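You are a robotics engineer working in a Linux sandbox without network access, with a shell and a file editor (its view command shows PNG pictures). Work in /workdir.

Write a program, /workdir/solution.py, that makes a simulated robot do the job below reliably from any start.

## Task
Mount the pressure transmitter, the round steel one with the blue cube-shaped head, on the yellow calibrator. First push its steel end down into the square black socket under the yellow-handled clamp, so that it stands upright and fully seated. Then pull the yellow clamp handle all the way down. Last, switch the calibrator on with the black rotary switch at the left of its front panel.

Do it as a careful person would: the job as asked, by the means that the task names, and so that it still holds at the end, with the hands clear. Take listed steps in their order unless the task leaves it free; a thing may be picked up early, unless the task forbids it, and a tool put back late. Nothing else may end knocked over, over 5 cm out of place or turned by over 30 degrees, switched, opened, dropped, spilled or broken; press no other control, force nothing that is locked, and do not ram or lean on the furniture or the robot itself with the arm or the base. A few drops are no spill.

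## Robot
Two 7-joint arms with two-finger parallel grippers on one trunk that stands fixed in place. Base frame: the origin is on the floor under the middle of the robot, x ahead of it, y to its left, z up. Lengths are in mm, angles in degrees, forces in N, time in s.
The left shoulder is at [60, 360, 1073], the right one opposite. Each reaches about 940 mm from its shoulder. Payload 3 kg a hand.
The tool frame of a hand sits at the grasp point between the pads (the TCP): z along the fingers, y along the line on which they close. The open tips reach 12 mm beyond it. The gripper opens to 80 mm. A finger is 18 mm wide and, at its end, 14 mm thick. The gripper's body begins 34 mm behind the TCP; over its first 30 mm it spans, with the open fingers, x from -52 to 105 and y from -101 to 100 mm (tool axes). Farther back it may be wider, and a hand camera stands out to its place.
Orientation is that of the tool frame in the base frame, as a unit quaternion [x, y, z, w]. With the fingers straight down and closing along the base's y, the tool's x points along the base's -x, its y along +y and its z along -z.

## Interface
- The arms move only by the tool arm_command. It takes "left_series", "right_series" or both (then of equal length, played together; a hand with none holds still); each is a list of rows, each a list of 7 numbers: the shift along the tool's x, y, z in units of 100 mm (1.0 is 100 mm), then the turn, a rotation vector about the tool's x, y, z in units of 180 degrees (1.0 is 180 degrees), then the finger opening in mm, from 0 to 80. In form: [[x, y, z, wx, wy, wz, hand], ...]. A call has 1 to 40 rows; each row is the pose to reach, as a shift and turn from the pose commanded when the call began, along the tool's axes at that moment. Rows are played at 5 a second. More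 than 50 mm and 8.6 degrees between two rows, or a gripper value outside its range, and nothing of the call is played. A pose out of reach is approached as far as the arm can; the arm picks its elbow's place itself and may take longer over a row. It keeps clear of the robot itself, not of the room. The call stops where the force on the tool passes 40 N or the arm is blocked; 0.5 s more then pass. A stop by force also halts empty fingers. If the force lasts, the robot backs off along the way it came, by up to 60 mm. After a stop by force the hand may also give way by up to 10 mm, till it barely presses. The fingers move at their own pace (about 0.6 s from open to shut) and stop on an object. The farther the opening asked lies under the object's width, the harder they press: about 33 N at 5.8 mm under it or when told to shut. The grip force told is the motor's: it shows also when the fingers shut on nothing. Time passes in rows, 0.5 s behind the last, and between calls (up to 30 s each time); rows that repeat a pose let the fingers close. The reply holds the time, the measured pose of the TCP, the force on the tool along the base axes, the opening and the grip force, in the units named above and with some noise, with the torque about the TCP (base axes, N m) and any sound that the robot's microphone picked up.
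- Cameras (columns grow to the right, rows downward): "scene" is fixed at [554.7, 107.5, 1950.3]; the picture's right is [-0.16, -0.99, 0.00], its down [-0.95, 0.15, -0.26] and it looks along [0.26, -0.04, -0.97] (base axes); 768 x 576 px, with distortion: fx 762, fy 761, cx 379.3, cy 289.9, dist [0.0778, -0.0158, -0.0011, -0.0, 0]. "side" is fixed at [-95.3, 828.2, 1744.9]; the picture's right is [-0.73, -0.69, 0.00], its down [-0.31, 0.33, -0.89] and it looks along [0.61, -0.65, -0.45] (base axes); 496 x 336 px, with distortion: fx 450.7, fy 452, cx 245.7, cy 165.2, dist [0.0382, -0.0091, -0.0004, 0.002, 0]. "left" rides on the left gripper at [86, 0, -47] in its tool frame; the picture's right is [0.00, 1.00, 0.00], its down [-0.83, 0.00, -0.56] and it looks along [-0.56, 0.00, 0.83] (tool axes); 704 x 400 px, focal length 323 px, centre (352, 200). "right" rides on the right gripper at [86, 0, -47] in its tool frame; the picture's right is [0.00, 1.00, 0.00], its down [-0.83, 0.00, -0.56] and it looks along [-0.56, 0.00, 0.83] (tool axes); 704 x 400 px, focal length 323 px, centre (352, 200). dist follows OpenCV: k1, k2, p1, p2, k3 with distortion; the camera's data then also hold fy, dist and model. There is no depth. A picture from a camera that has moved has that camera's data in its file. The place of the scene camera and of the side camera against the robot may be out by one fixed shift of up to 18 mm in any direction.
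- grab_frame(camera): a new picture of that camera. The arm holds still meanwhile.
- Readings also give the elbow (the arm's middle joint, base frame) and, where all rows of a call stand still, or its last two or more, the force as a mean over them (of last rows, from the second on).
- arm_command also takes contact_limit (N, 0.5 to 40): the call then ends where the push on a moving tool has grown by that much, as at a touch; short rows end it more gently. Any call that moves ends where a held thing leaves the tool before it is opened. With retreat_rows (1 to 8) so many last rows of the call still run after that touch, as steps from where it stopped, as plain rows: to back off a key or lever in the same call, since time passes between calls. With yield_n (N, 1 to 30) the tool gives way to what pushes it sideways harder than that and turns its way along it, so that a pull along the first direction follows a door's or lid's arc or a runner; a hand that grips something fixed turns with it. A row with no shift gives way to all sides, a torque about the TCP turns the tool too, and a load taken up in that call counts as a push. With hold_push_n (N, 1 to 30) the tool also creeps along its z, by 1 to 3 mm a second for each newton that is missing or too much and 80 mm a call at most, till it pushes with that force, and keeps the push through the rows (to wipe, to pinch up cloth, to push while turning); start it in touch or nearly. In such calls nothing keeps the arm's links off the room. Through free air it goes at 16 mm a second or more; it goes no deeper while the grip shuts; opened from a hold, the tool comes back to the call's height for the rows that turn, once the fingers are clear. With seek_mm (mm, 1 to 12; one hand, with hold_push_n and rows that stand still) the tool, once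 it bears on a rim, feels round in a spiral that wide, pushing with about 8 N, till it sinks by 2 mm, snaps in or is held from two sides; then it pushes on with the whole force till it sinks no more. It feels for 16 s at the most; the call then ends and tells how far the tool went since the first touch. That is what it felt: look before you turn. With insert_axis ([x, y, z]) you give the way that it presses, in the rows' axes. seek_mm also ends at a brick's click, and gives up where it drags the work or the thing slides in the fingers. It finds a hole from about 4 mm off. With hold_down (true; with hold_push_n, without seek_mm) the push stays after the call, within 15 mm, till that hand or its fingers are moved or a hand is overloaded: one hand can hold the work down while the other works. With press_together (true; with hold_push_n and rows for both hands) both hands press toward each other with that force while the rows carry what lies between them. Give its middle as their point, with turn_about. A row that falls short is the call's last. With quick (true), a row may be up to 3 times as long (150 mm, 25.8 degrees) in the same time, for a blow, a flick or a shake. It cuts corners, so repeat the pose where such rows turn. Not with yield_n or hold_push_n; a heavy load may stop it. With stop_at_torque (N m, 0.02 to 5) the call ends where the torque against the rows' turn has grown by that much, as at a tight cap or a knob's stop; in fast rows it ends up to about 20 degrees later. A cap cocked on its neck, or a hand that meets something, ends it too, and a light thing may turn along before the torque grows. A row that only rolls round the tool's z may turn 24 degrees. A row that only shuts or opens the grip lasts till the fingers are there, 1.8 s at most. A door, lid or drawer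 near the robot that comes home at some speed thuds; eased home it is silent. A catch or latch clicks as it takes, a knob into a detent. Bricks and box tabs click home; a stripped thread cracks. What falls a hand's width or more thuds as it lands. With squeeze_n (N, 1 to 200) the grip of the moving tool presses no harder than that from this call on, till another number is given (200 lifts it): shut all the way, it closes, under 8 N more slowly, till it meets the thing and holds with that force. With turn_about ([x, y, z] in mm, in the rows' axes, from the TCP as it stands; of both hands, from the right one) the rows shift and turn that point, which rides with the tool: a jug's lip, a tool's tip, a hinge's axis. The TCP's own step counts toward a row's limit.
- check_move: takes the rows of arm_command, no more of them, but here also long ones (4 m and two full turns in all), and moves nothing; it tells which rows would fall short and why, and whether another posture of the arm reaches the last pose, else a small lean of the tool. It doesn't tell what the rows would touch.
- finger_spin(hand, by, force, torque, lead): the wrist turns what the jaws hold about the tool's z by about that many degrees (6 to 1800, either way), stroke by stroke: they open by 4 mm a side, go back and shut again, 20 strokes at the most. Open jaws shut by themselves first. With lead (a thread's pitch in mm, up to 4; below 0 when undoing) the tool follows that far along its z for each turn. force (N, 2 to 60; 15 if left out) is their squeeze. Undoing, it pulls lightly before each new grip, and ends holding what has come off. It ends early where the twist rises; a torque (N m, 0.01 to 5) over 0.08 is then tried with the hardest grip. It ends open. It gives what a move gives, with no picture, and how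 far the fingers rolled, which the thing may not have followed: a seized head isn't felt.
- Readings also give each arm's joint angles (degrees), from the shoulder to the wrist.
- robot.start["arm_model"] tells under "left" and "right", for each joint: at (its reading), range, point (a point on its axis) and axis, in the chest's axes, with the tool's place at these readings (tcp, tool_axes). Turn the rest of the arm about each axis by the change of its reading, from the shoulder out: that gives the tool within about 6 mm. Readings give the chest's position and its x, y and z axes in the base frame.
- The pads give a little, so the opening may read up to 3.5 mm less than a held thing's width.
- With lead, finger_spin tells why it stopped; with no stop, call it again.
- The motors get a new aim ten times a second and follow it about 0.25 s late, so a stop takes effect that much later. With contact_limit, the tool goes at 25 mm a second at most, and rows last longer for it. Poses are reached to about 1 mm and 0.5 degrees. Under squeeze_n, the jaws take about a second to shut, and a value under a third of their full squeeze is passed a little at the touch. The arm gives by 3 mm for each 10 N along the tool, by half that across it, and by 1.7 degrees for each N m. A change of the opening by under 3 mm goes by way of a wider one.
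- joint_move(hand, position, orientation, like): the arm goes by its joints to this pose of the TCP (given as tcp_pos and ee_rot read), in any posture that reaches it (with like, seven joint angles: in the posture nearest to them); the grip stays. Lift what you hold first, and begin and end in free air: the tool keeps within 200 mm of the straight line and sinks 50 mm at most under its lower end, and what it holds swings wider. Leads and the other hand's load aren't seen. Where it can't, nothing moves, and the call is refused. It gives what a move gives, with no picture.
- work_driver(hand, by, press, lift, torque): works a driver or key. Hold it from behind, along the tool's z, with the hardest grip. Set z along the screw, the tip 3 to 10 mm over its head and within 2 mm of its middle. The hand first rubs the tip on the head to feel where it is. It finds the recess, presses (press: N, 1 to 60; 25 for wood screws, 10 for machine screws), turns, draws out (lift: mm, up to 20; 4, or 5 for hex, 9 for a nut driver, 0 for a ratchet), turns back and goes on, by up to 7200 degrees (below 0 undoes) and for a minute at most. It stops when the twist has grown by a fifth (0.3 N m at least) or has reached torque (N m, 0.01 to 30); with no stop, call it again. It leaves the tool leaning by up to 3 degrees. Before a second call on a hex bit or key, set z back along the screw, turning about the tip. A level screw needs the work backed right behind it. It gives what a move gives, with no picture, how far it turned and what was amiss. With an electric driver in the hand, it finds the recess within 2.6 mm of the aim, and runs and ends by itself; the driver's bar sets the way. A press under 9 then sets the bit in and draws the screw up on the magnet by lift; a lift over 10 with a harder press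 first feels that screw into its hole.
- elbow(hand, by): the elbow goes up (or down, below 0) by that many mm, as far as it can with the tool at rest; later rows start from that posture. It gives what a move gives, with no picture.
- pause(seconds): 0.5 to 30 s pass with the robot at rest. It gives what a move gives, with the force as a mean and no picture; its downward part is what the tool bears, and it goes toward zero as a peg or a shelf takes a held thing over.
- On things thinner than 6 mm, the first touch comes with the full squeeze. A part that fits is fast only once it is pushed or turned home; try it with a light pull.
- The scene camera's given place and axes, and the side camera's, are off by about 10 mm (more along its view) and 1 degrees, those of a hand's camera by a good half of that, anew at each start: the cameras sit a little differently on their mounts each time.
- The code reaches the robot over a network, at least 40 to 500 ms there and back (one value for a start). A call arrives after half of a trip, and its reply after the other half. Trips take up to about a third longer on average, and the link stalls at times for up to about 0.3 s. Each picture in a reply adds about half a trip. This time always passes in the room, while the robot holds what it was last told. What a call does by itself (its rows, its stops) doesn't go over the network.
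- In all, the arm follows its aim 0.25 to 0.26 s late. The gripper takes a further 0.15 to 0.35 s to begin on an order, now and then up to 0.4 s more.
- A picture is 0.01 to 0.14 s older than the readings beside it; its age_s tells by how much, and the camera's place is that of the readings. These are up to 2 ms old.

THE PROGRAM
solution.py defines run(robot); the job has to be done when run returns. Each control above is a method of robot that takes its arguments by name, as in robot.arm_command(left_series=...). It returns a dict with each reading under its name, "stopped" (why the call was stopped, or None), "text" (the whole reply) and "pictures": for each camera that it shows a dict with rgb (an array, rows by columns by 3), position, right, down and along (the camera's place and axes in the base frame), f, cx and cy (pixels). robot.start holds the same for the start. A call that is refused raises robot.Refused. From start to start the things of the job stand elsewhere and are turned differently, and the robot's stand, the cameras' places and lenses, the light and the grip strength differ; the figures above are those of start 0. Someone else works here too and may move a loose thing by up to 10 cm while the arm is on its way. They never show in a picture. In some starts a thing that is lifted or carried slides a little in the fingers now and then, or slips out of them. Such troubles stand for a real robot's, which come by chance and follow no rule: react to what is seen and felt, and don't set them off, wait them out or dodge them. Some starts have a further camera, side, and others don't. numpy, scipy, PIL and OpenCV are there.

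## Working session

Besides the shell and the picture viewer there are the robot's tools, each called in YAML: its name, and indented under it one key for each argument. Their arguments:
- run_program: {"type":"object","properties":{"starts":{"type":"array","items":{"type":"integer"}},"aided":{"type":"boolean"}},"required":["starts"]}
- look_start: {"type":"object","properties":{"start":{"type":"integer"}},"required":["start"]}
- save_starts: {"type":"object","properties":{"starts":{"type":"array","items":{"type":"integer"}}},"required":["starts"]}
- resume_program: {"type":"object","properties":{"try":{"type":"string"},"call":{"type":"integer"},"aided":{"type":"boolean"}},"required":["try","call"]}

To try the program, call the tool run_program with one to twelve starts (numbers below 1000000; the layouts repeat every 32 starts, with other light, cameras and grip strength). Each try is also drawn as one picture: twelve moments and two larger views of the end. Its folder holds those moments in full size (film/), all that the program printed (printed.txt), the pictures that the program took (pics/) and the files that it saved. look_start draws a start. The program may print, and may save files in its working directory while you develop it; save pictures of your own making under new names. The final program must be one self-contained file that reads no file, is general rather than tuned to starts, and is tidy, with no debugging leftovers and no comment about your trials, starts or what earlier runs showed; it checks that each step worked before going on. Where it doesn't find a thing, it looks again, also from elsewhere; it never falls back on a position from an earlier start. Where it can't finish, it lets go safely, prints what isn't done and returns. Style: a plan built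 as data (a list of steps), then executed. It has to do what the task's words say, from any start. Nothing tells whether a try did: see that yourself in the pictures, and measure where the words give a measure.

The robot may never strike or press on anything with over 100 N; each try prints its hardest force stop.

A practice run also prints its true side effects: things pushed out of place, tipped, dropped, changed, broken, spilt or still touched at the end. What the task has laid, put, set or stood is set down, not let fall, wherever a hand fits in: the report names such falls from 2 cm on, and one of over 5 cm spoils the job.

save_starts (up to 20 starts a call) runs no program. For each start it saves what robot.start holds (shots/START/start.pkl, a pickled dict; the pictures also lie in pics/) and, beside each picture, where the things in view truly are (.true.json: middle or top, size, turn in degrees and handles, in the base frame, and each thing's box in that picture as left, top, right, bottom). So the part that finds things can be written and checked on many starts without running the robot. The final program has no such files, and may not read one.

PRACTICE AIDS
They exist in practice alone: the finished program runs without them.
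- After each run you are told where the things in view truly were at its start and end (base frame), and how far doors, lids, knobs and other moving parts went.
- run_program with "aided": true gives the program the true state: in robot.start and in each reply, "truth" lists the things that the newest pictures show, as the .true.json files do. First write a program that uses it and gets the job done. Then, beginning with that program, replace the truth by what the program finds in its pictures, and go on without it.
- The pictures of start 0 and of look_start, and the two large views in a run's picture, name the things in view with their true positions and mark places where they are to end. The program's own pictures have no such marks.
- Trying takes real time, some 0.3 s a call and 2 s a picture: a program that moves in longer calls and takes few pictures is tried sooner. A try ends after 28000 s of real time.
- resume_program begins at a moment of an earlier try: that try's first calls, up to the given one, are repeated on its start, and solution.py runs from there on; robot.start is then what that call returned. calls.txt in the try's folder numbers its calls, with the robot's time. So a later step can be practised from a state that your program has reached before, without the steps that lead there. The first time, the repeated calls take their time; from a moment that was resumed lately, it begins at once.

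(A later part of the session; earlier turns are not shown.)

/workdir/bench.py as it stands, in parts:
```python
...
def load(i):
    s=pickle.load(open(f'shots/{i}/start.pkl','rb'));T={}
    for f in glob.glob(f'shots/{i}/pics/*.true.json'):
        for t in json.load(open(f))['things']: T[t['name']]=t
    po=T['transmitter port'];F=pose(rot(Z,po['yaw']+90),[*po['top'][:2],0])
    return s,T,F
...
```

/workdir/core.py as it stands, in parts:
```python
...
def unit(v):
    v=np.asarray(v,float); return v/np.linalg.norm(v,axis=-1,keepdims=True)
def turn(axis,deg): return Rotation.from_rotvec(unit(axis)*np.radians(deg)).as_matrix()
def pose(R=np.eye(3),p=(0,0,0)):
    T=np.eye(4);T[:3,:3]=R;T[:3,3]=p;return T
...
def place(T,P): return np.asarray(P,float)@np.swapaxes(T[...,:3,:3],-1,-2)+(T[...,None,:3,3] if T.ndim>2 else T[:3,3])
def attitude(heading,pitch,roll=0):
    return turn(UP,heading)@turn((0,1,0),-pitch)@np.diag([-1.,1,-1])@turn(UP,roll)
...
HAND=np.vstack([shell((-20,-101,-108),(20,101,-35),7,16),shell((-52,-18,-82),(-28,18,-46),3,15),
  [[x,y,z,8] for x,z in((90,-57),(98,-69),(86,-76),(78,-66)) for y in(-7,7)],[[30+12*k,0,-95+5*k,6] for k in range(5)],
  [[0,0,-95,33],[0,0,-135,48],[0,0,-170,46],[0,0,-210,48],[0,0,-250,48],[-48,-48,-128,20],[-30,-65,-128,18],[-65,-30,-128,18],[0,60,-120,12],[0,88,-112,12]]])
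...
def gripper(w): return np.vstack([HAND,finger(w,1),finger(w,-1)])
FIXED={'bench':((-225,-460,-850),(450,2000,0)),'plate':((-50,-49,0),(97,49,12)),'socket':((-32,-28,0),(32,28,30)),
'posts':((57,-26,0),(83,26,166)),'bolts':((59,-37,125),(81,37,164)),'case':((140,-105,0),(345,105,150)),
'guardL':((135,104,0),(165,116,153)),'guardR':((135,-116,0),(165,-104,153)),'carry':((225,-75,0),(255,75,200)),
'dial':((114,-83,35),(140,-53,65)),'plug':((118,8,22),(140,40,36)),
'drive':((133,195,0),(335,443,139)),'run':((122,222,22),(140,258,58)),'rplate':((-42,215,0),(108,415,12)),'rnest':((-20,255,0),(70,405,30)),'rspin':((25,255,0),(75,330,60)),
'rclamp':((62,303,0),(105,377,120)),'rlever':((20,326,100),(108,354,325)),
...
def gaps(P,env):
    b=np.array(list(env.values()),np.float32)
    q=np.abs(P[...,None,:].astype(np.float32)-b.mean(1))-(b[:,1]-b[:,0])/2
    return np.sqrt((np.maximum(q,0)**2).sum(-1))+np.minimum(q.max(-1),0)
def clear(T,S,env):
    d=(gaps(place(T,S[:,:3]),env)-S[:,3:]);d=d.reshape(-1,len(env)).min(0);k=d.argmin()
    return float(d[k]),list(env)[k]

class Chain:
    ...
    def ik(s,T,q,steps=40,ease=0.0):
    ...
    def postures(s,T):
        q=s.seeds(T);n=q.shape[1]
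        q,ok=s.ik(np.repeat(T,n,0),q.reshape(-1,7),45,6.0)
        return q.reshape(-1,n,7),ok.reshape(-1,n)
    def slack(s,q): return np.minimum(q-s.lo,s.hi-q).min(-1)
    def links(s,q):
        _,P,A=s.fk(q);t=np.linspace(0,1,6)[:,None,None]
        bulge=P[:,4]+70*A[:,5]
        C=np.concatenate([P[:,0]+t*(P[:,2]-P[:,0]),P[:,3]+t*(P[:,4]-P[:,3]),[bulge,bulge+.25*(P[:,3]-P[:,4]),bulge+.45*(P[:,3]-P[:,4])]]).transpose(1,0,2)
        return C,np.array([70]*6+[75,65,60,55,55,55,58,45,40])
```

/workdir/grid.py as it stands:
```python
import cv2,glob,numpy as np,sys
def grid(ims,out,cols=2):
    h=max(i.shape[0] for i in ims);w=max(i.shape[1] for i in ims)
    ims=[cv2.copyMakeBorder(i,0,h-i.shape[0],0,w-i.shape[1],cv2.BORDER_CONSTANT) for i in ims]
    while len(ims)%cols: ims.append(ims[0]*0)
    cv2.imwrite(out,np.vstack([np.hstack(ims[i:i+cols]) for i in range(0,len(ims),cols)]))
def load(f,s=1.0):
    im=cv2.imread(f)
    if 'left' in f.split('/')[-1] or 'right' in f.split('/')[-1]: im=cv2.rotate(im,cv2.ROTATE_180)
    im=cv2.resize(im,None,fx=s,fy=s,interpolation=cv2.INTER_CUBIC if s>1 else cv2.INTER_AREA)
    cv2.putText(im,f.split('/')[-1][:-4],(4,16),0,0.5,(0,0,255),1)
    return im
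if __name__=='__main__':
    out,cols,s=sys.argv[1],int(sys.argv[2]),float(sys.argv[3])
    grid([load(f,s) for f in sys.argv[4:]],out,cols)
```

View /workdir/work/a.png

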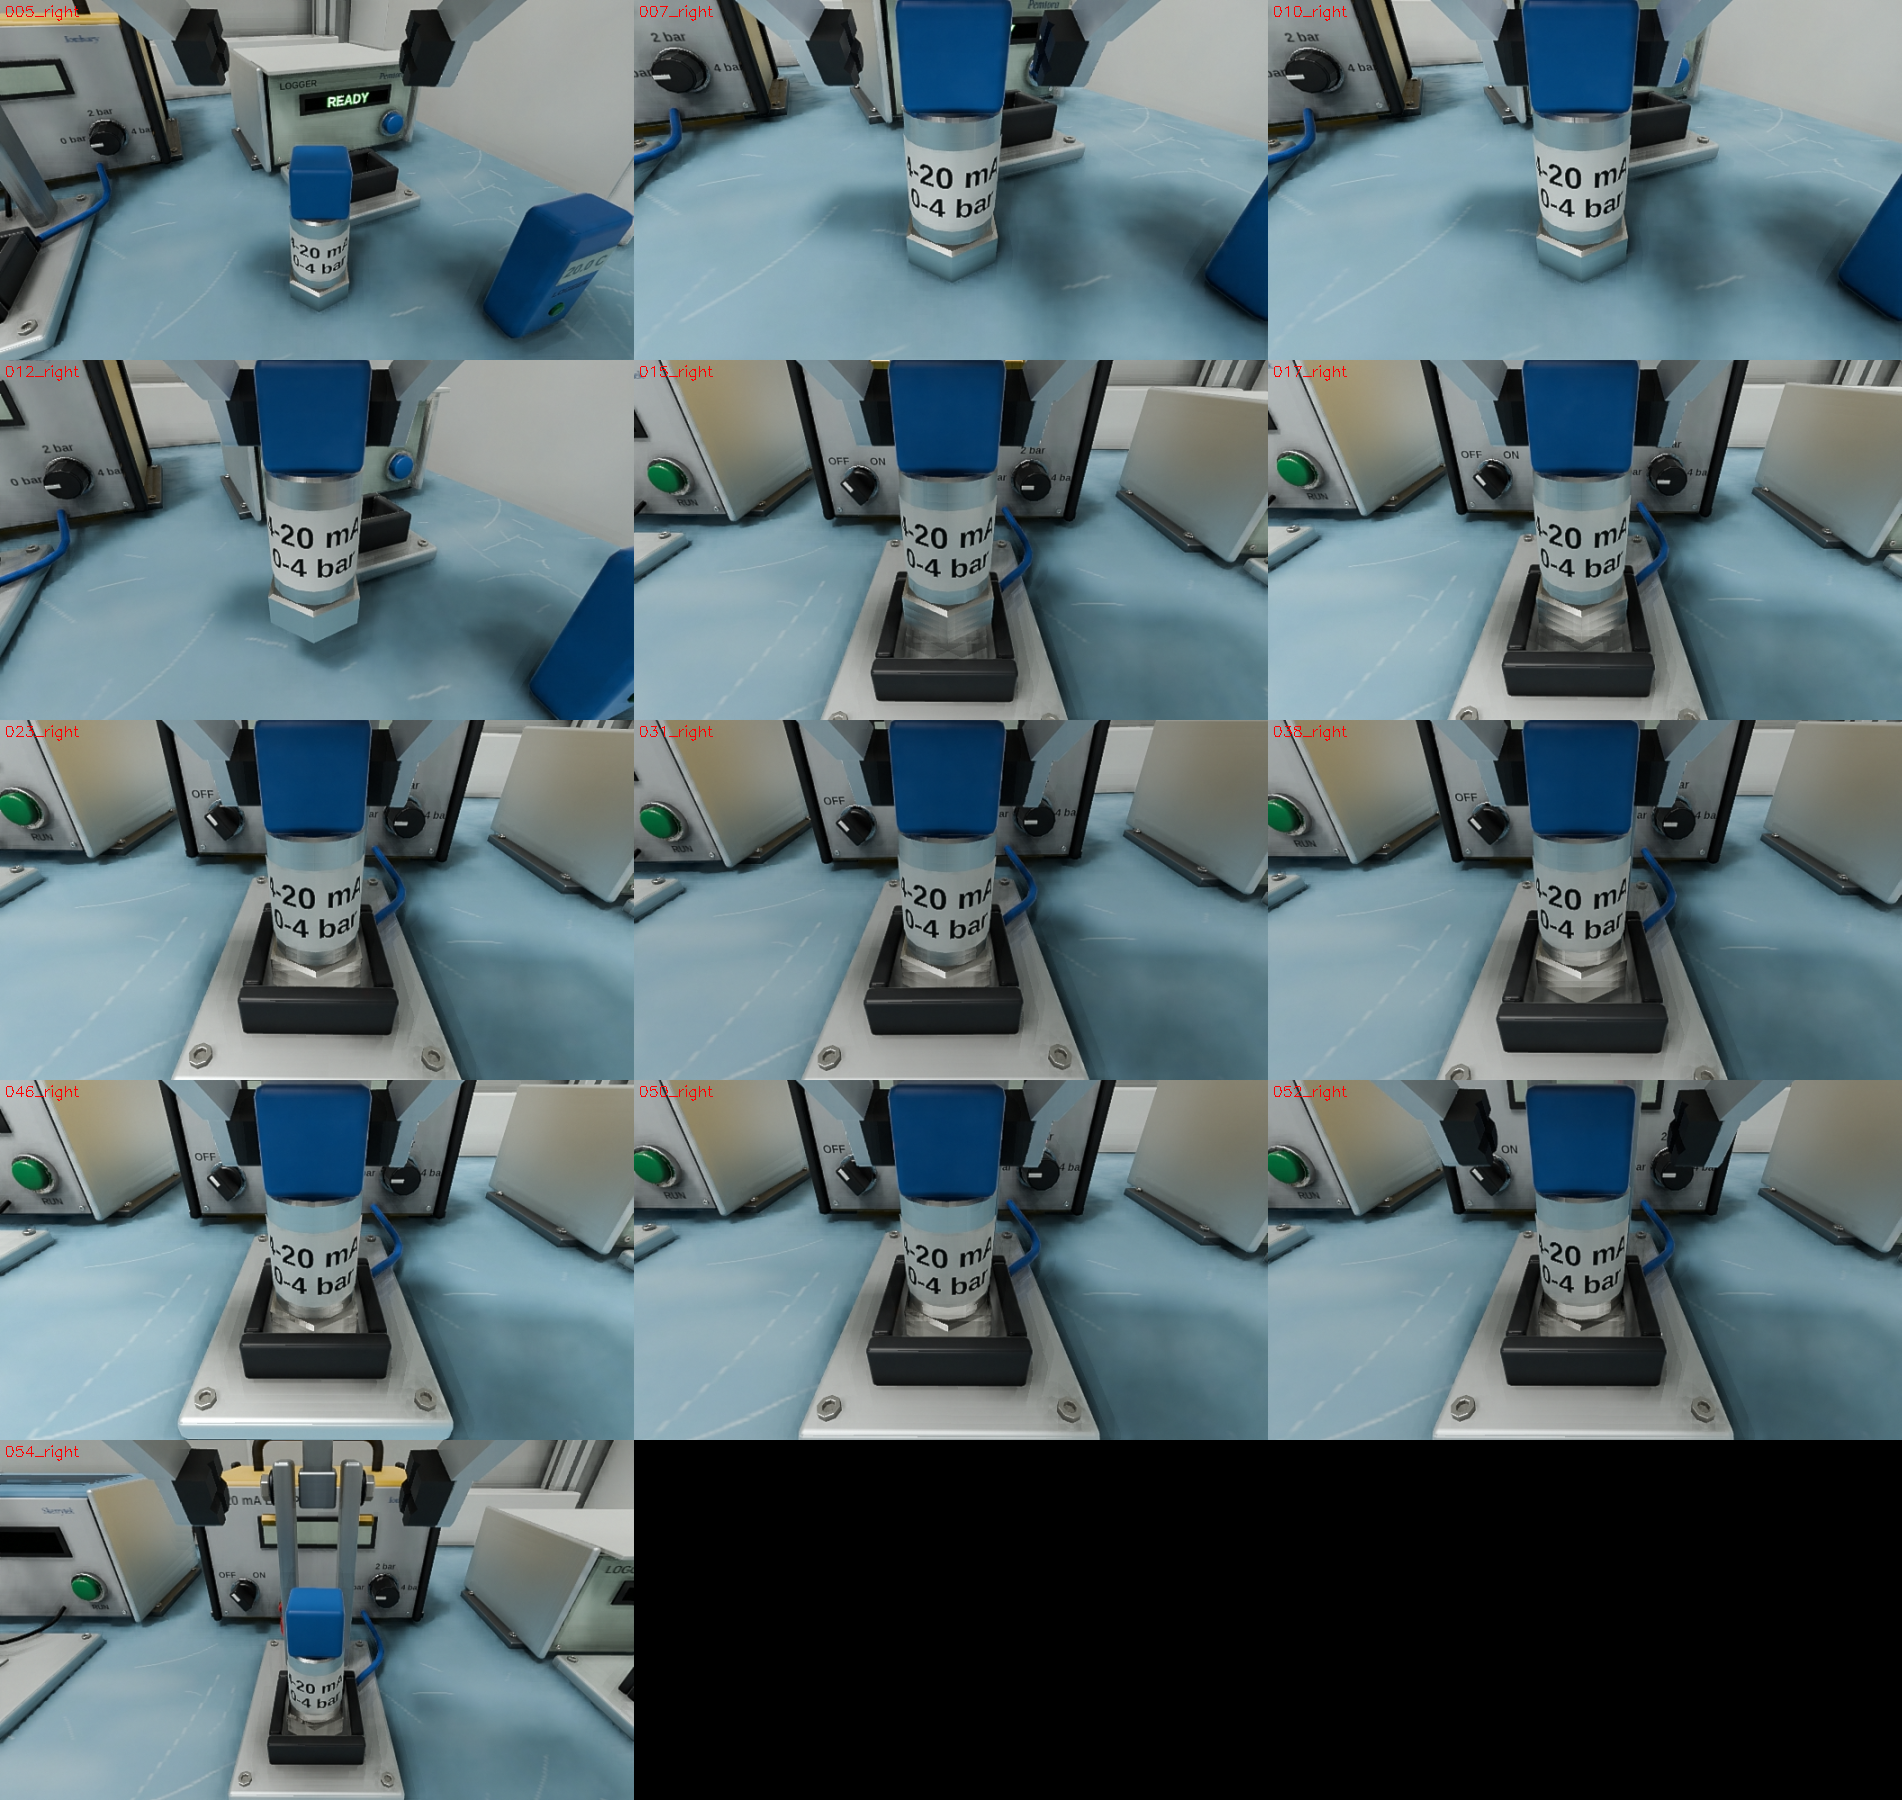

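```bash
cd /workdir && cat >> core.py <<'E'
PIVOT=np.array([70.,0,153])
def lever(deg):
    R=turn((0,1,0),-deg);return pose(R,PIVOT-R@PIVOT)
LEVER={'bar':((53,-12,140),(81,12,253)),'pad':((13,-10,206),(92,10,232)),'rod':((58,-6,250),(76,6,294))}
HANDLE_AXIS=unit((0.17,0,1));HANDLE=np.array([76.,0,334])
def cage(z0,z1,sign,deg,along=-5):
    L=lever(deg);z=unit(z0+(z1-z0)*min(deg/85,1));a=L[:3,:3]@HANDLE_AXIS
    y=sign*unit(np.cross(z,a))
    return pose(np.c_[np.cross(y,z),y,z],place(L,HANDLE+along*HANDLE_AXIS))
def handle_gap(P):
    d=P-HANDLE;t=np.clip(d@HANDLE_AXIS,-41,38)
    return np.linalg.norm(d-t[...,None]*HANDLE_AXIS,axis=-1)-11
E
cat > cl_search.py <<'E'
from core import *
from bench import load
import itertools,sys
env={**FIXED,'tr':((-23,-23,0),(23,23,108))}
degs=np.linspace(0,87,9)
C=[]
for h0,p0,dh,p1,sg in itertools.product((-75,-60,-45,45,60,75),(60,75,88),(-15,0,15),(45,60,75),(1,-1)):
    z0=attitude(h0,p0)[:,2];z1=attitude(h0+dh*np.sign(h0),p1)[:,2]
    T=np.array([cage(z0,z1,sg,d) for d in degs]);S=gripper(28);g=clear(T,S,env)[0]
    push=1
    for d,t in zip(degs,T):
        P=place(np.linalg.inv(lever(d))@t,HAND[:,:3]);g=min(g,(gaps(P,LEVER).min(1)-HAND[:,3]).min(),(handle_gap(P)-HAND[:,3]).min())
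        push=min(push,abs(t[:3,1]@lever(d)[:3,0]))
    if g>8 and push>.6: C.append(((h0,p0,dh,p1,sg),g,push,T))
print(len(C))
seen=set();envl=dict(env);envl.pop('bench')
for i in range(32):
    s,_,F=load(i);F[2,3]=850
    key=tuple(F[:2,3])
    if key in seen: continue
    seen.add(key)
    for side in('left','right'):
        c=Chain(s,side);W=F@np.array([x[3] for x in C])
        q,ok=c.postures(W[:,0]);idx=np.nonzero(ok);q=q[idx];k=idx[0]
        if not len(k): print(i,side,'none');continue
        sc=np.full(len(k),99.)
        for j in range(len(degs)):
            q,o=c.ik(W[k,j],q,5);P,r=c.links(q);d=(gaps(place(np.linalg.inv(F),P),envl).min(-1)-r).min(1)
            sc=np.minimum.reduce([sc,np.where(o,99,-99),c.slack(q),q[:,3]-27,d])
        b=np.argmax(sc);print(i,side,'good',len(set(k[sc>10])),'best',sc[b].round(),C[k[b]][:3],q[b].round())
E
time python3 cl_search.py
```

```text
132
0 left good 24 best 26.0 ((-75, 75, 0, 45, -1), np.float64(9.899389731911882), np.float64(0.7142157886182702)) [  9.  42.  18.  84. -17.  10. -88.]
0 right none
2 left good 22 best 47.0 ((-75, 75, 15, 60, 1), np.float64(15.55449606806328), np.float64(0.8589393651320245)) [ -4.  13.  22. 120. 109.  22. -28.]
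2 right none
3 left good 18 best 46.0 ((-75, 60, 15, 45, -1), np.float64(8.011993445459915), np.float64(0.7056141746539856)) [   4.   19.   19.  113.   60.   13. -161.]
3 right none
5 left good 12 best 16.0 ((-60, 88, 15, 45, -1), np.float64(8.676564983303784), np.float64(0.7142157886182702)) [  -3.   37.   41.   97.   24.   24. -160.]
5 right good 38 best 41.0 ((45, 88, 15, 75, 1), np.float64(9.344571122465965), np.float64(0.6991534358809361)) [-14.  24.  35. 113. 111.  36. -47.]
8 left good 46 best 32.0 ((-60, 88, 15, 45, -1), np.float64(8.676564983303784), np.float64(0.7142157886182702)) [  28.   28.   19.  101.   48.   19. -166.]
8 right good 77 best 56.0 ((-45, 75, 15, 75, 1), np.float64(8.397093538798838), np.float64(0.68011655761619)) [ 44.  18.  -5. 118. -72.  84.  40.]
9 left good 26 best 46.0 ((-75, 75, 15, 45, -1), np.float64(12.1234174269681), np.float64(0.7056141746539856)) [ -25.   20.   42.  118.   51.   13. -161.]
9 right none
12 left none
12 right good 66 best 57.0 ((-75, 88, 15, 75, 1), np.float64(20.60719902430902), np.float64(0.9517216025198343)) [ 33.  19. -14. 117. -63.  90.  35.]
19 left good 41 best 51.0 ((45, 88, 15, 75, 1), np.float64(9.344571122465965), np.float64(0.6991534358809361)) [ 46.  40. -21.  85. -40. 111.  37.]
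19 right none
20 left none
20 right good 66 best 54.0 ((-75, 60, 15, 75, 1), np.float64(12.728683571260373), np.float64(0.9262931363486739)) [ 20.  16.  -6. 120. -68.  88.  35.]
22 left good 32 best 45.0 ((-75, 75, 15, 45, 1), np.float64(12.1234174269681), np.float64(0.7056141746539856)) [  1.   6.  17. 129.  76.  19.   2.]
22 right none
27 left none
27 right good 60 best 58.0 ((-45, 88, 15, 75, 1), np.float64(9.344571122465965), np.float64(0.6991534358809361)) [ 46.  20. -16. 116. -75.  76.  38.]
28 left good 33 best 57.0 ((75, 60, 15, 75, 1), np.float64(12.728683571260373), np.float64(0.9262931363486739)) [-13.  20. -11. 111. -24. 119.  56.]
28 right none
29 left good 41 best 31.0 ((-60, 88, 15, 45, -1), np.float64(8.676564983303784), np.float64(0.7142157886182702)) [  -8.   41.   53.  102.    1.   16. -140.]
29 right good 57 best 52.0 ((60, 88, 15, 45, 1), np.float64(8.676564983303784), np.float64(0.7142157886182702)) [-14.  13.  32. 120.  57.  37. -14.]
real	0m15.513s
user	0m14.776s
sys	0m0.465s
```

```bash
cd /workdir; ls -la; cat core.py; cat xarm.py
```

```text
total 96
drwxr-xr-x  8 agent agent 4096 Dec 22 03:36 .
drwxr-xr-x 22 root  root  4096 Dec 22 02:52 ..
drwxr-xr-x  2 agent agent 4096 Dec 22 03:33 __pycache__
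-rw-r--r--  1 agent agent 2029 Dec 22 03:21 ba.py
-rw-r--r--  1 agent agent 2125 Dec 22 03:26 bench.py
-rw-r--r--  1 agent agent 1430 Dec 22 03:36 cl_search.py
-rw-r--r--  1 agent agent 1918 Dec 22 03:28 coll.py
-rw-r--r--  1 agent agent 6614 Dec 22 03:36 core.py
-rw-r--r--  1 agent agent  811 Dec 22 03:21 grid.py
-rw-r--r--  1 agent agent 4185 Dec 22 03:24 lib.py
-rw-r--r--  1 agent agent  651 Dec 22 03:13 mont.py
-rw-r--r--  1 agent agent 1483 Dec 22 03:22 ortho.py
drwxr-xr-x  2 agent agent 4096 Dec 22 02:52 pics
-rw-r--r--  1 agent agent 1058 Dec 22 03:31 reach.py
drwxr-xr-x  6 agent agent 4096 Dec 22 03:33 runs
drwxr-xr-x 34 agent agent 4096 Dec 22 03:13 shots
-rw-r--r--  1 agent agent 1225 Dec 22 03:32 solution.py
drwxr-xr-x  3 agent agent 4096 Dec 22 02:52 start0
-rw-r--r--  1 agent agent 1772 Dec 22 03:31 sw_search.py
-rw-r--r--  1 agent agent 1156 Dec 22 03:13 tab.py
drwxr-xr-x  2 agent agent 4096 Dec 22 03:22 work
-rw-r--r--  1 agent agent 2581 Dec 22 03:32 xarm.py
import numpy as np
from scipy.spatial.transform import Rotation, Slerp
UP=np.array([0.,0.,1.])
def unit(v):
    v=np.asarray(v,float); return v/np.linalg.norm(v,axis=-1,keepdims=True)
def turn(axis,deg): return Rotation.from_rotvec(unit(axis)*np.radians(deg)).as_matrix()
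def pose(R=np.eye(3),p=(0,0,0)):
    T=np.eye(4);T[:3,:3]=R;T[:3,3]=p;return T
def shifted(T,d): return pose(T[:3,:3],T[:3,3]+d)
def place(T,P): return np.asarray(P,float)@np.swapaxes(T[...,:3,:3],-1,-2)+(T[...,None,:3,3] if T.ndim>2 else T[:3,3])
def attitude(heading,pitch,roll=0):
    return turn(UP,heading)@turn((0,1,0),-pitch)@np.diag([-1.,1,-1])@turn(UP,roll)
def between(A,B,mm=25,deg=6):
    rv=Rotation.from_matrix(A[:3,:3].T@B[:3,:3]).as_rotvec();d=B[:3,3]-A[:3,3]
    n=max(1,int(np.ceil(max(np.linalg.norm(d)/mm,np.degrees(np.linalg.norm(rv))/deg))))
    return [pose(A[:3,:3]@Rotation.from_rotvec(rv*k/n).as_matrix(),A[:3,3]+d*k/n) for k in range(1,n+1)]
def polyline(poses,mm=25,deg=6):
    return [T for A,B in zip(poses,poses[1:]) for T in between(A,B,mm,deg)]

def shell(lo,hi,r,step):
    ax=[np.linspace(a+r,b-r,int(np.ceil((b-a-2*r)/step))+1) for a,b in zip(lo,hi)]
    g=np.stack(np.meshgrid(*ax,indexing='ij'),-1).reshape(-1,3)
    g=g[np.any([(g[:,k]==ax[k][0])|(g[:,k]==ax[k][-1]) for k in range(3)],axis=0)]
    return np.c_[g,np.full(len(g),r)]
HAND=np.vstack([shell((-20,-101,-108),(20,101,-35),7,16),shell((-52,-18,-82),(-28,18,-46),3,15),
  [[x,y,z,8] for x,z in((90,-57),(98,-69),(86,-76),(78,-66)) for y in(-7,7)],[[30+12*k,0,-95+5*k,6] for k in range(5)],
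  [[0,0,-95,33],[0,0,-135,48],[0,0,-170,46],[0,0,-210,48],[0,0,-250,48],[-48,-48,-128,20],[-30,-65,-128,18],[-65,-30,-128,18],[0,60,-120,12],[0,88,-112,12]]])
def finger(w,side):
    a=np.vstack([shell((-9,w/2,-9),(9,w/2+14,12),2,10),shell((-10.5,w/2+8,-35),(10.5,w/2+24,-22),2,12),shell((-10,w/2+8,-22),(10,w/2+19,-9),2,12)])
    return a*[1,side,1,1]
def gripper(w): return np.vstack([HAND,finger(w,1),finger(w,-1)])
FIXED={'bench':((-225,-460,-850),(450,2000,0)),'plate':((-50,-49,0),(97,49,12)),'socket':((-32,-28,0),(32,28,30)),
'posts':((57,-26,0),(83,26,166)),'bolts':((59,-37,125),(81,37,164)),'case':((140,-105,0),(345,105,150)),
'guardL':((135,104,0),(165,116,153)),'guardR':((135,-116,0),(165,-104,153)),'carry':((225,-75,0),(255,75,200)),
'dial':((114,-83,35),(140,-53,65)),'plug':((118,8,22),(140,40,36)),
'drive':((133,195,0),(335,443,139)),'run':((122,222,22),(140,258,58)),'rplate':((-42,215,0),(108,415,12)),'rnest':((-20,255,0),(70,405,30)),'rspin':((25,255,0),(75,330,60)),
'rclamp':((62,303,0),(105,377,120)),'rlever':((20,326,100),(108,354,325)),
'cclamp':((30,550,0),(125,640,370)),'coil':((20,660,0),(340,950,230)),
'logger':((60,-390,0),(240,-203,115)),'lnest':((-35,-330,0),(70,-225,42)),
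'wall':((-300,-900,0),(500,-450,1500)),'back':((380,-900,0),(700,2000,1500)),'shelf':((120,-450,600),(450,2000,1500))}
OPEN={'lever':((52,-12,140),(96,12,372)),'pad':((13,-10,205),(92,10,232))}
SHUT={'lever':((-150,-12,140),(80,12,195)),'tr':((-23,-23,0),(23,23,180))}
def gaps(P,env):
    b=np.array(list(env.values()),np.float32)
    q=np.abs(P[...,None,:].astype(np.float32)-b.mean(1))-(b[:,1]-b[:,0])/2
    return np.sqrt((np.maximum(q,0)**2).sum(-1))+np.minimum(q.max(-1),0)
def clear(T,S,env):
    d=(gaps(place(T,S[:,:3]),env)-S[:,3:]);d=d.reshape(-1,len(env)).min(0);k=d.argmin()
    return float(d[k]),list(env)[k]

class Chain:
    def __init__(s,start,side):
        m=start['arm_model'][side]
        C=np.array(start['chest axes']).T;c=np.array(start['chest position'])
        s.at=np.array(m['at']);s.lo,s.hi=np.array(m['range']).T
        s.pt=np.array(m['point'])@C.T+c;s.ax=unit(np.array(m['axis'])@C.T)
        s.tool=pose(Rotation.from_matrix(C@np.array(m['tool_axes']).T).as_matrix(),C@np.array(m['tcp'])+c)
        s.K=np.array([np.cross(np.eye(3),a) for a in s.ax])
    def fk(s,q):
        a=np.radians(q-s.at)[...,None,None]
        Rs=np.eye(3)+np.sin(a)*s.K+(1-np.cos(a))*(s.K@s.K)
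        R=np.broadcast_to(np.eye(3),(len(q),3,3));t=np.zeros((len(q),3));P=[];A=[]
        for i in range(7):
            P.append(R@s.pt[i]+t);A.append(R@s.ax[i])
            R=R@Rs[:,i];t=P[-1]-R@s.pt[i]
        T=np.tile(np.eye(4),(len(q),1,1));T[:,:3,:3]=R;T[:,:3,3]=t
        return T@s.tool,np.stack(P,1),np.stack(A,1)
    def ik(s,T,q,steps=40,ease=0.0):
        q=np.array(q,float);mid=(s.lo+s.hi)/2;half=(s.hi-s.lo)/2
        for k in range(steps+1):
            F,P,A=s.fk(q)
            e=np.c_[T[:,:3,3]-F[:,:3,3],300*Rotation.from_matrix(T[:,:3,:3]@F[:,:3,:3].transpose(0,2,1)).as_rotvec()]
            if k==steps: return q,np.linalg.norm(e,axis=1)<1.5
            J=np.concatenate([np.cross(A,F[:,None,:3,3]-P),300*A],2)
            G=J@np.linalg.inv(J.transpose(0,2,1)@J+40*np.eye(6))
            dq=np.degrees((G@e[...,None])[...,0])
            if ease and k<steps-5:
                x=(q-mid)/half
                pull=-ease*(x**3*4+x*np.array([.3,0,1.5,0,.3,0,.3]))
                dq+=pull-(G@(J.transpose(0,2,1)@pull[...,None]))[...,0]
            dq*=np.minimum(1,20/np.maximum(np.abs(dq).max(1,keepdims=True),1e-9))
            q=np.clip(q+dq,s.lo+1,s.hi-1)
    def seeds(s,T):
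        out=[]
        d=T[:,:3,3]-s.pt[0];az=np.degrees(np.arctan2(d[:,1],d[:,0]))*s.ax[0][2]
        for q5 in (0,-80,80):
            for q7 in (-150,-45,60):
                out.append(np.c_[az,np.tile([25,0,85,q5,60,q7],(len(T),1))])
        return np.stack(out,1)
    def postures(s,T):
        q=s.seeds(T);n=q.shape[1]
        q,ok=s.ik(np.repeat(T,n,0),q.reshape(-1,7),45,6.0)
        return q.reshape(-1,n,7),ok.reshape(-1,n)
    def slack(s,q): return np.minimum(q-s.lo,s.hi-q).min(-1)
    def links(s,q):
        _,P,A=s.fk(q);t=np.linspace(0,1,6)[:,None,None]
        bulge=P[:,4]+70*A[:,5]
        C=np.concatenate([P[:,0]+t*(P[:,2]-P[:,0]),P[:,3]+t*(P[:,4]-P[:,3]),[bulge,bulge+.25*(P[:,3]-P[:,4]),bulge+.45*(P[:,3]-P[:,4])]]).transpose(1,0,2)
        return C,np.array([70]*6+[75,65,60,55,55,55,58,45,40])
PIVOT=np.array([70.,0,153])
def lever(deg):
    R=turn((0,1,0),-deg);return pose(R,PIVOT-R@PIVOT)
LEVER={'bar':((53,-12,140),(81,12,253)),'pad':((13,-10,206),(92,10,232)),'rod':((58,-6,250),(76,6,294))}
HANDLE_AXIS=unit((0.17,0,1));HANDLE=np.array([76.,0,334])
def cage(z0,z1,sign,deg,along=-5):
    L=lever(deg);z=unit(z0+(z1-z0)*min(deg/85,1));a=L[:3,:3]@HANDLE_AXIS
    y=sign*unit(np.cross(z,a))
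    return pose(np.c_[np.cross(y,z),y,z],place(L,HANDLE+along*HANDLE_AXIS))
def handle_gap(P):
    d=P-HANDLE;t=np.clip(d@HANDLE_AXIS,-41,38)
    return np.linalg.norm(d-t[...,None]*HANDLE_AXIS,axis=-1)-11
import numpy as np,pickle
from core import *
np.set_printoptions(suppress=True,precision=1,linewidth=200)
def truth(r):
    t=r['truth']
    if isinstance(t,dict): t=t['things']
    return {x['name']:x for x in t}
class Arm:
    def __init__(s,robot,side,rig):
        s.r=robot;s.n=side;s.last=robot.start;s.cmd=s.meas();s.grip=s.last[side+'_gripper_width'];s.rig=rig;s.inv=np.linalg.inv(rig);s.log=[]
        if 'arm_model' in robot.start: s.chain=Chain(robot.start,side)
    def meas(s): return pose(Rotation.from_quat(s.last[s.n+'_ee_rot']).as_matrix(),s.last[s.n+'_tcp_pos'])
    def q(s): return np.array(s.last[s.n+'_joint angles'])
    def say(s,tag,T=None):
        M=s.inv@s.meas();R=s.inv[:3,:3]
        e='' if T is None else f"err {M[:3,3]-T[:3,3]} {np.degrees(Rotation.from_matrix(M[:3,:3]@T[:3,:3].T).as_rotvec())}"
        extra=[l for l in s.last['text'].split('\n') if not l.startswith(('left_','right_','chest','time'))and 'joints allow' not in l]
        print(tag,'t',s.last['time'],'p',M[:3,3],e,'F',R@s.last[s.n+'_ft_force'],'M',(R@s.last[s.n+'_ft_torque']).round(2).tolist(),'w',s.last[s.n+'_gripper_width'],s.last[s.n+'_finger_force'],'q',s.q().round().astype(int),extra)
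    def play(s,poses,grip=None,tag='',**kw):
        if grip is not None: s.grip=grip
        for i in range(0,len(poses),40):
            ch=[s.rig@T for T in poses[i:i+40]];rows=[]
            for T in ch:
                D=np.linalg.inv(s.cmd)@T
                rows.append([float(x) for x in(*(D[:3,3]/100),*(Rotation.from_matrix(D[:3,:3]).as_rotvec()/np.pi),min(80,s.grip))])
            s.last=s.r.arm_command(**{s.n+'_series':rows},**kw)
            if s.last['stopped'] or 'out of reach' in s.last['text']:
                s.cmd=s.meas();s.say(tag,poses[-1]);return False
            s.cmd=ch[-1]
        s.say(tag,poses[-1]);return True
    def here(s): return s.inv@s.cmd
    def go(s,*Ts,mm=35,deg=7,hold=1,**kw):
        P=polyline([s.here(),*Ts],mm,deg);return s.play(P+[P[-1]]*hold,**kw)
    def jump(s,T,like=None):
        W=s.rig@T
        if like is None:
            q,ok=s.chain.postures(W[None]);q=q[ok];like=q[np.argmax(s.chain.slack(q))]
        s.last=s.r.joint_move(hand=s.n,position=W[:3,3].tolist(),orientation=Rotation.from_matrix(W[:3,:3]).as_quat().tolist(),like=[float(x) for x in like])
        s.cmd=W;s.say('jump like %s'%np.round(like),T)
    def snap(s,cam=None):
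        r=s.r.grab_frame(camera=cam or s.n);s.log.append((s.last,s.cmd,r));return r
def rig_of(T):
    po=T['transmitter port'];return pose(turn(UP,po['yaw']+90),[*po['top'][:2],850])
```

```bash
cd /workdir; cat solution.py; cat bench.py; cat cl_search.py; cat sw_search.py; cat grid.py; ls runs runs/006_start31 shots/0 shots/0/pics
```

```text
import sys; sys.path.insert(0,'/workdir')
from xarm import *
def run(robot):
    T=truth(robot.start);rig=rig_of(T)
    a=Arm(robot,'right',rig);l=Arm(robot,'left',rig)
    l.go(l.inv@pose(attitude(0,0),[350,450,1380]))
    t=T['pressure transmitter'];c=place(a.inv,t['centre']);hd=(t['yaw']-T['transmitter port']['yaw']-90)%180-90
    print(c,hd)
    G=pose(attitude(hd,25),[c[0],c[1],84])
    a.jump(shifted(G,[0,0,200]))
    a.go(shifted(G,-70*G[:3,2]),grip=60);a.snap()
    a.go(G,mm=15);a.snap()
    a.go(G,grip=0,hold=5);a.snap()
    a.go(shifted(G,[0,0,38]),mm=12,hold=3);a.snap()
    I=pose(attitude(0,25),[0,0,96])
    a.go(shifted(I,[-60,0,26]),shifted(I,[0,0,26]),mm=20,hold=3);a.snap()
    a.go(shifted(I,[0,0,8]),mm=3,contact_limit=6);a.snap()
    for d in ([0,8,0],[0,-8,0],[9,0,0],[-9,0,0]):
        for k in (.25,.5,.75,1):
            a.go(shifted(I,k*np.array(d)+[0,0,8]),mm=1,hold=3,tag=str(k*np.array(d)))
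        a.snap()
        a.go(shifted(I,[0,0,8]),mm=2,hold=2,tag='back')
    a.go(shifted(I,[0,0,-8]),mm=2,contact_limit=12,tag='seat');a.snap()
    a.go(a.here(),grip=60,hold=5);a.snap()
    a.go(shifted(a.here(),-80*I[:3,2]));r=a.snap();print(truth(r))
    pickle.dump(a.log,open('log.pkl','wb'))
import pickle,numpy as np,cv2,json,glob
from lib import *
from grid import grid
def load(i):
    s=pickle.load(open(f'shots/{i}/start.pkl','rb'));T={}
    for f in glob.glob(f'shots/{i}/pics/*.true.json'):
        for t in json.load(open(f))['things']: T[t['name']]=t
    po=T['transmitter port'];F=pose(rot(Z,po['yaw']+90),[*po['top'][:2],0])
    return s,T,F
def project(p,X):
    R=np.array([p['right'],p['down'],p['along']]).T
    q=(X-p['position'])@R;x=q[...,0]/q[...,2];y=q[...,1]/q[...,2]
    if 'dist' in p:
        k1,k2,p1,p2,k3=p['dist'];r2=x*x+y*y;g=1+k1*r2+k2*r2*r2+k3*r2**3
        x,y=x*g+2*p1*x*y+p2*(r2+2*x*x),y*g+p1*(r2+2*y*y)+2*p2*x*y
    return np.stack([x*p['f']+p['cx']-.5,y*p.get('fy',p['f'])+p['cy']-.5],-1)
def top(p,F,z,s=1.2,ur=(420,-260),vr=(800,-560),step=50):
    a=np.arange(vr[0],vr[1],-1/s);b=np.arange(ur[0],ur[1],-1/s)
    X=np.zeros((len(b),len(a),3));X[...,0]=b[:,None];X[...,1]=a;X[...,2]=z
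    m=project(p,X@F[:3,:3].T+F[:3,3]).astype(np.float32)
    im=cv2.remap(p['rgb'][...,::-1].copy(),m[...,0],m[...,1],cv2.INTER_CUBIC);ov=im.copy()
    for t in range(-600,900,step):
        x=int((vr[0]-t)*s);cv2.line(ov,(x,0),(x,2000),(0,255,0),1);cv2.putText(im,str(t),(x,12),0,0.4,(0,0,255),1)
        y=int((ur[0]-t)*s);cv2.line(ov,(0,y),(3000,y),(0,255,0),1);cv2.putText(im,str(t),(0,y),0,0.4,(0,0,255),1)
    return cv2.addWeighted(im,.75,ov,.25,0)
if __name__=='__main__':
    s,T,F=load(14);s2,T2,F2=load(6)
    a=top(s['pictures']['scene'],F,850)
    for i in range(32):
        _,T,Fi=load(i);c=np.linalg.inv(Fi)@np.r_[T['pressure transmitter']['centre'],1]
        x,y=int((800-c[1])*1.2),int((420-c[0])*1.2);g=np.radians(T['pressure transmitter']['yaw']-90-T['transmitter port']['yaw']-90)
        cv2.circle(a,(x,y),5,(0,0,255),-1);cv2.line(a,(x,y),(int(x-25*np.sin(g)),int(y-25*np.cos(g))),(0,0,255),2);cv2.putText(a,str(i),(x+6,y+14),0,0.45,(0,0,0),1)
        sh=[(np.linalg.inv(Fi)@[60,yy,1073,1])[:2].round() for yy in(360,-360)]
        print(i,c[:2].round(),round((np.degrees(g)+180)%360-180),'shoulders',*sh)
    grid([a,top(s2['pictures']['scene'],F2,990)],'work/a.png',1)
from core import *
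from bench import load
import itertools,sys
env={**FIXED,'tr':((-23,-23,0),(23,23,108))}
degs=np.linspace(0,87,9)
C=[]
for h0,p0,dh,p1,sg in itertools.product((-75,-60,-45,45,60,75),(60,75,88),(-15,0,15),(45,60,75),(1,-1)):
    z0=attitude(h0,p0)[:,2];z1=attitude(h0+dh*np.sign(h0),p1)[:,2]
    T=np.array([cage(z0,z1,sg,d) for d in degs]);S=gripper(28);g=clear(T,S,env)[0]
    push=1
    for d,t in zip(degs,T):
        P=place(np.linalg.inv(lever(d))@t,HAND[:,:3]);g=min(g,(gaps(P,LEVER).min(1)-HAND[:,3]).min(),(handle_gap(P)-HAND[:,3]).min())
        push=min(push,abs(t[:3,1]@lever(d)[:3,0]))
    if g>8 and push>.6: C.append(((h0,p0,dh,p1,sg),g,push,T))
print(len(C))
seen=set();envl=dict(env);envl.pop('bench')
for i in range(32):
    s,_,F=load(i);F[2,3]=850
    key=tuple(F[:2,3])
    if key in seen: continue
    seen.add(key)
    for side in('left','right'):
        c=Chain(s,side);W=F@np.array([x[3] for x in C])
        q,ok=c.postures(W[:,0]);idx=np.nonzero(ok);q=q[idx];k=idx[0]
        if not len(k): print(i,side,'none');continue
        sc=np.full(len(k),99.)
        for j in range(len(degs)):
            q,o=c.ik(W[k,j],q,5);P,r=c.links(q);d=(gaps(place(np.linalg.inv(F),P),envl).min(-1)-r).min(1)
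            sc=np.minimum.reduce([sc,np.where(o,99,-99),c.slack(q),q[:,3]-27,d])
        b=np.argmax(sc);print(i,side,'good',len(set(k[sc>10])),'best',sc[b].round(),C[k[b]][:3],q[b].round())
from core import *
from scipy.optimize import minimize
env={**FIXED,**SHUT}
def evalu(a,w,side,depth=127,full=False):
    R=attitude(*a)
    if w==0: tipc=np.array([[x,y,12] for x in(-9,9) for y in(-14,14)],float);fa=np.vstack([finger(0,1),finger(0,-1)]);S=np.vstack([HAND,fa[fa[:,2]<-9]])
    else:
        tipc=np.array([[x,side*y,12] for x in(-9,9) for y in(w/2,w/2+14)],float);me=finger(w,side);S=np.vstack([HAND,me[me[:,2]<-9],finger(w,-side)])
    # tip volume inside the bar's slab, seen along u
    g=np.stack(np.meshgrid(np.linspace(-9,9,19),np.linspace(tipc[:,1].min(),tipc[:,1].max(),15),np.linspace(-9,12,22)),-1).reshape(-1,3)@R.T
    du=depth-g[:,0].max();g=g[g[:,0]+du>=117]
    T=[]
    for phi in(-35,35):
        b=np.array([0,-np.sin(np.radians(phi)),np.cos(np.radians(phi))]);n=np.array([0,np.cos(np.radians(phi)),np.sin(np.radians(phi))])
        if phi==-35: k=np.argmin(g@np.array([0,.82,.57]));ref=g[k];p=np.array([0,75+13,45+4])-ref
        else: p=np.array([0,75,45])+7*b+2*n-ref
        p[0]=du;T.append(pose(R,p))
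    c=clear(np.array(T),S,env)
    return c if full else -c[0]
if __name__=='__main__':
  rng=np.random.default_rng(0)
  for w,side in ((0,0),(40,1),(40,-1),(80,1),(80,-1)):
    A=np.c_[rng.uniform(-80,15,1500),rng.uniform(15,92,1500),rng.uniform(-180,180,1500)]
    v=np.array([evalu(a,w,side) for a in A]);out=[]
    for a in A[np.argsort(v)[:14]]:
        r=minimize(evalu,a,args=(w,side),method='Nelder-Mead',options=dict(xatol=.5,fatol=.05,initial_simplex=a+np.r_[np.zeros((1,3)),5*np.eye(3)],maxfev=120))
        if not any(np.abs(r.x-o[1]).max()<8 for o in out): out.append((r.fun,r.x))
    print('w',w,side)
    for f,x in sorted(out,key=lambda o:o[0])[:6]: print('   ',round(-f,1),x.round(),evalu(x,w,side,full=True)[1])
import cv2,glob,numpy as np,sys
def grid(ims,out,cols=2):
    h=max(i.shape[0] for i in ims);w=max(i.shape[1] for i in ims)
    ims=[cv2.copyMakeBorder(i,0,h-i.shape[0],0,w-i.shape[1],cv2.BORDER_CONSTANT) for i in ims]
    while len(ims)%cols: ims.append(ims[0]*0)
    cv2.imwrite(out,np.vstack([np.hstack(ims[i:i+cols]) for i in range(0,len(ims),cols)]))
def load(f,s=1.0):
    im=cv2.imread(f)
    if 'left' in f.split('/')[-1] or 'right' in f.split('/')[-1]: im=cv2.rotate(im,cv2.ROTATE_180)
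    im=cv2.resize(im,None,fx=s,fy=s,interpolation=cv2.INTER_CUBIC if s>1 else cv2.INTER_AREA)
    cv2.putText(im,f.split('/')[-1][:-4],(4,16),0,0.5,(0,0,255),1)
    return im
if __name__=='__main__':
    out,cols,s=sys.argv[1],int(sys.argv[2]),float(sys.argv[3])
    grid([load(f,s) for f in sys.argv[4:]],out,cols)
runs:
003_start31
004_start31
005_start31
006_start31

runs/006_start31:
calls.txt
film
film.png
log.pkl
pics
printed.txt
solution.py

shots/0:
pics
start.pkl

shots/0/pics:
000_left.json
000_left.png
000_left.true.json
000_right.json
000_right.png
000_right.true.json
000_scene.json
000_scene.png
000_scene.true.json
000_side.json
000_side.png
000_side.true.json
```

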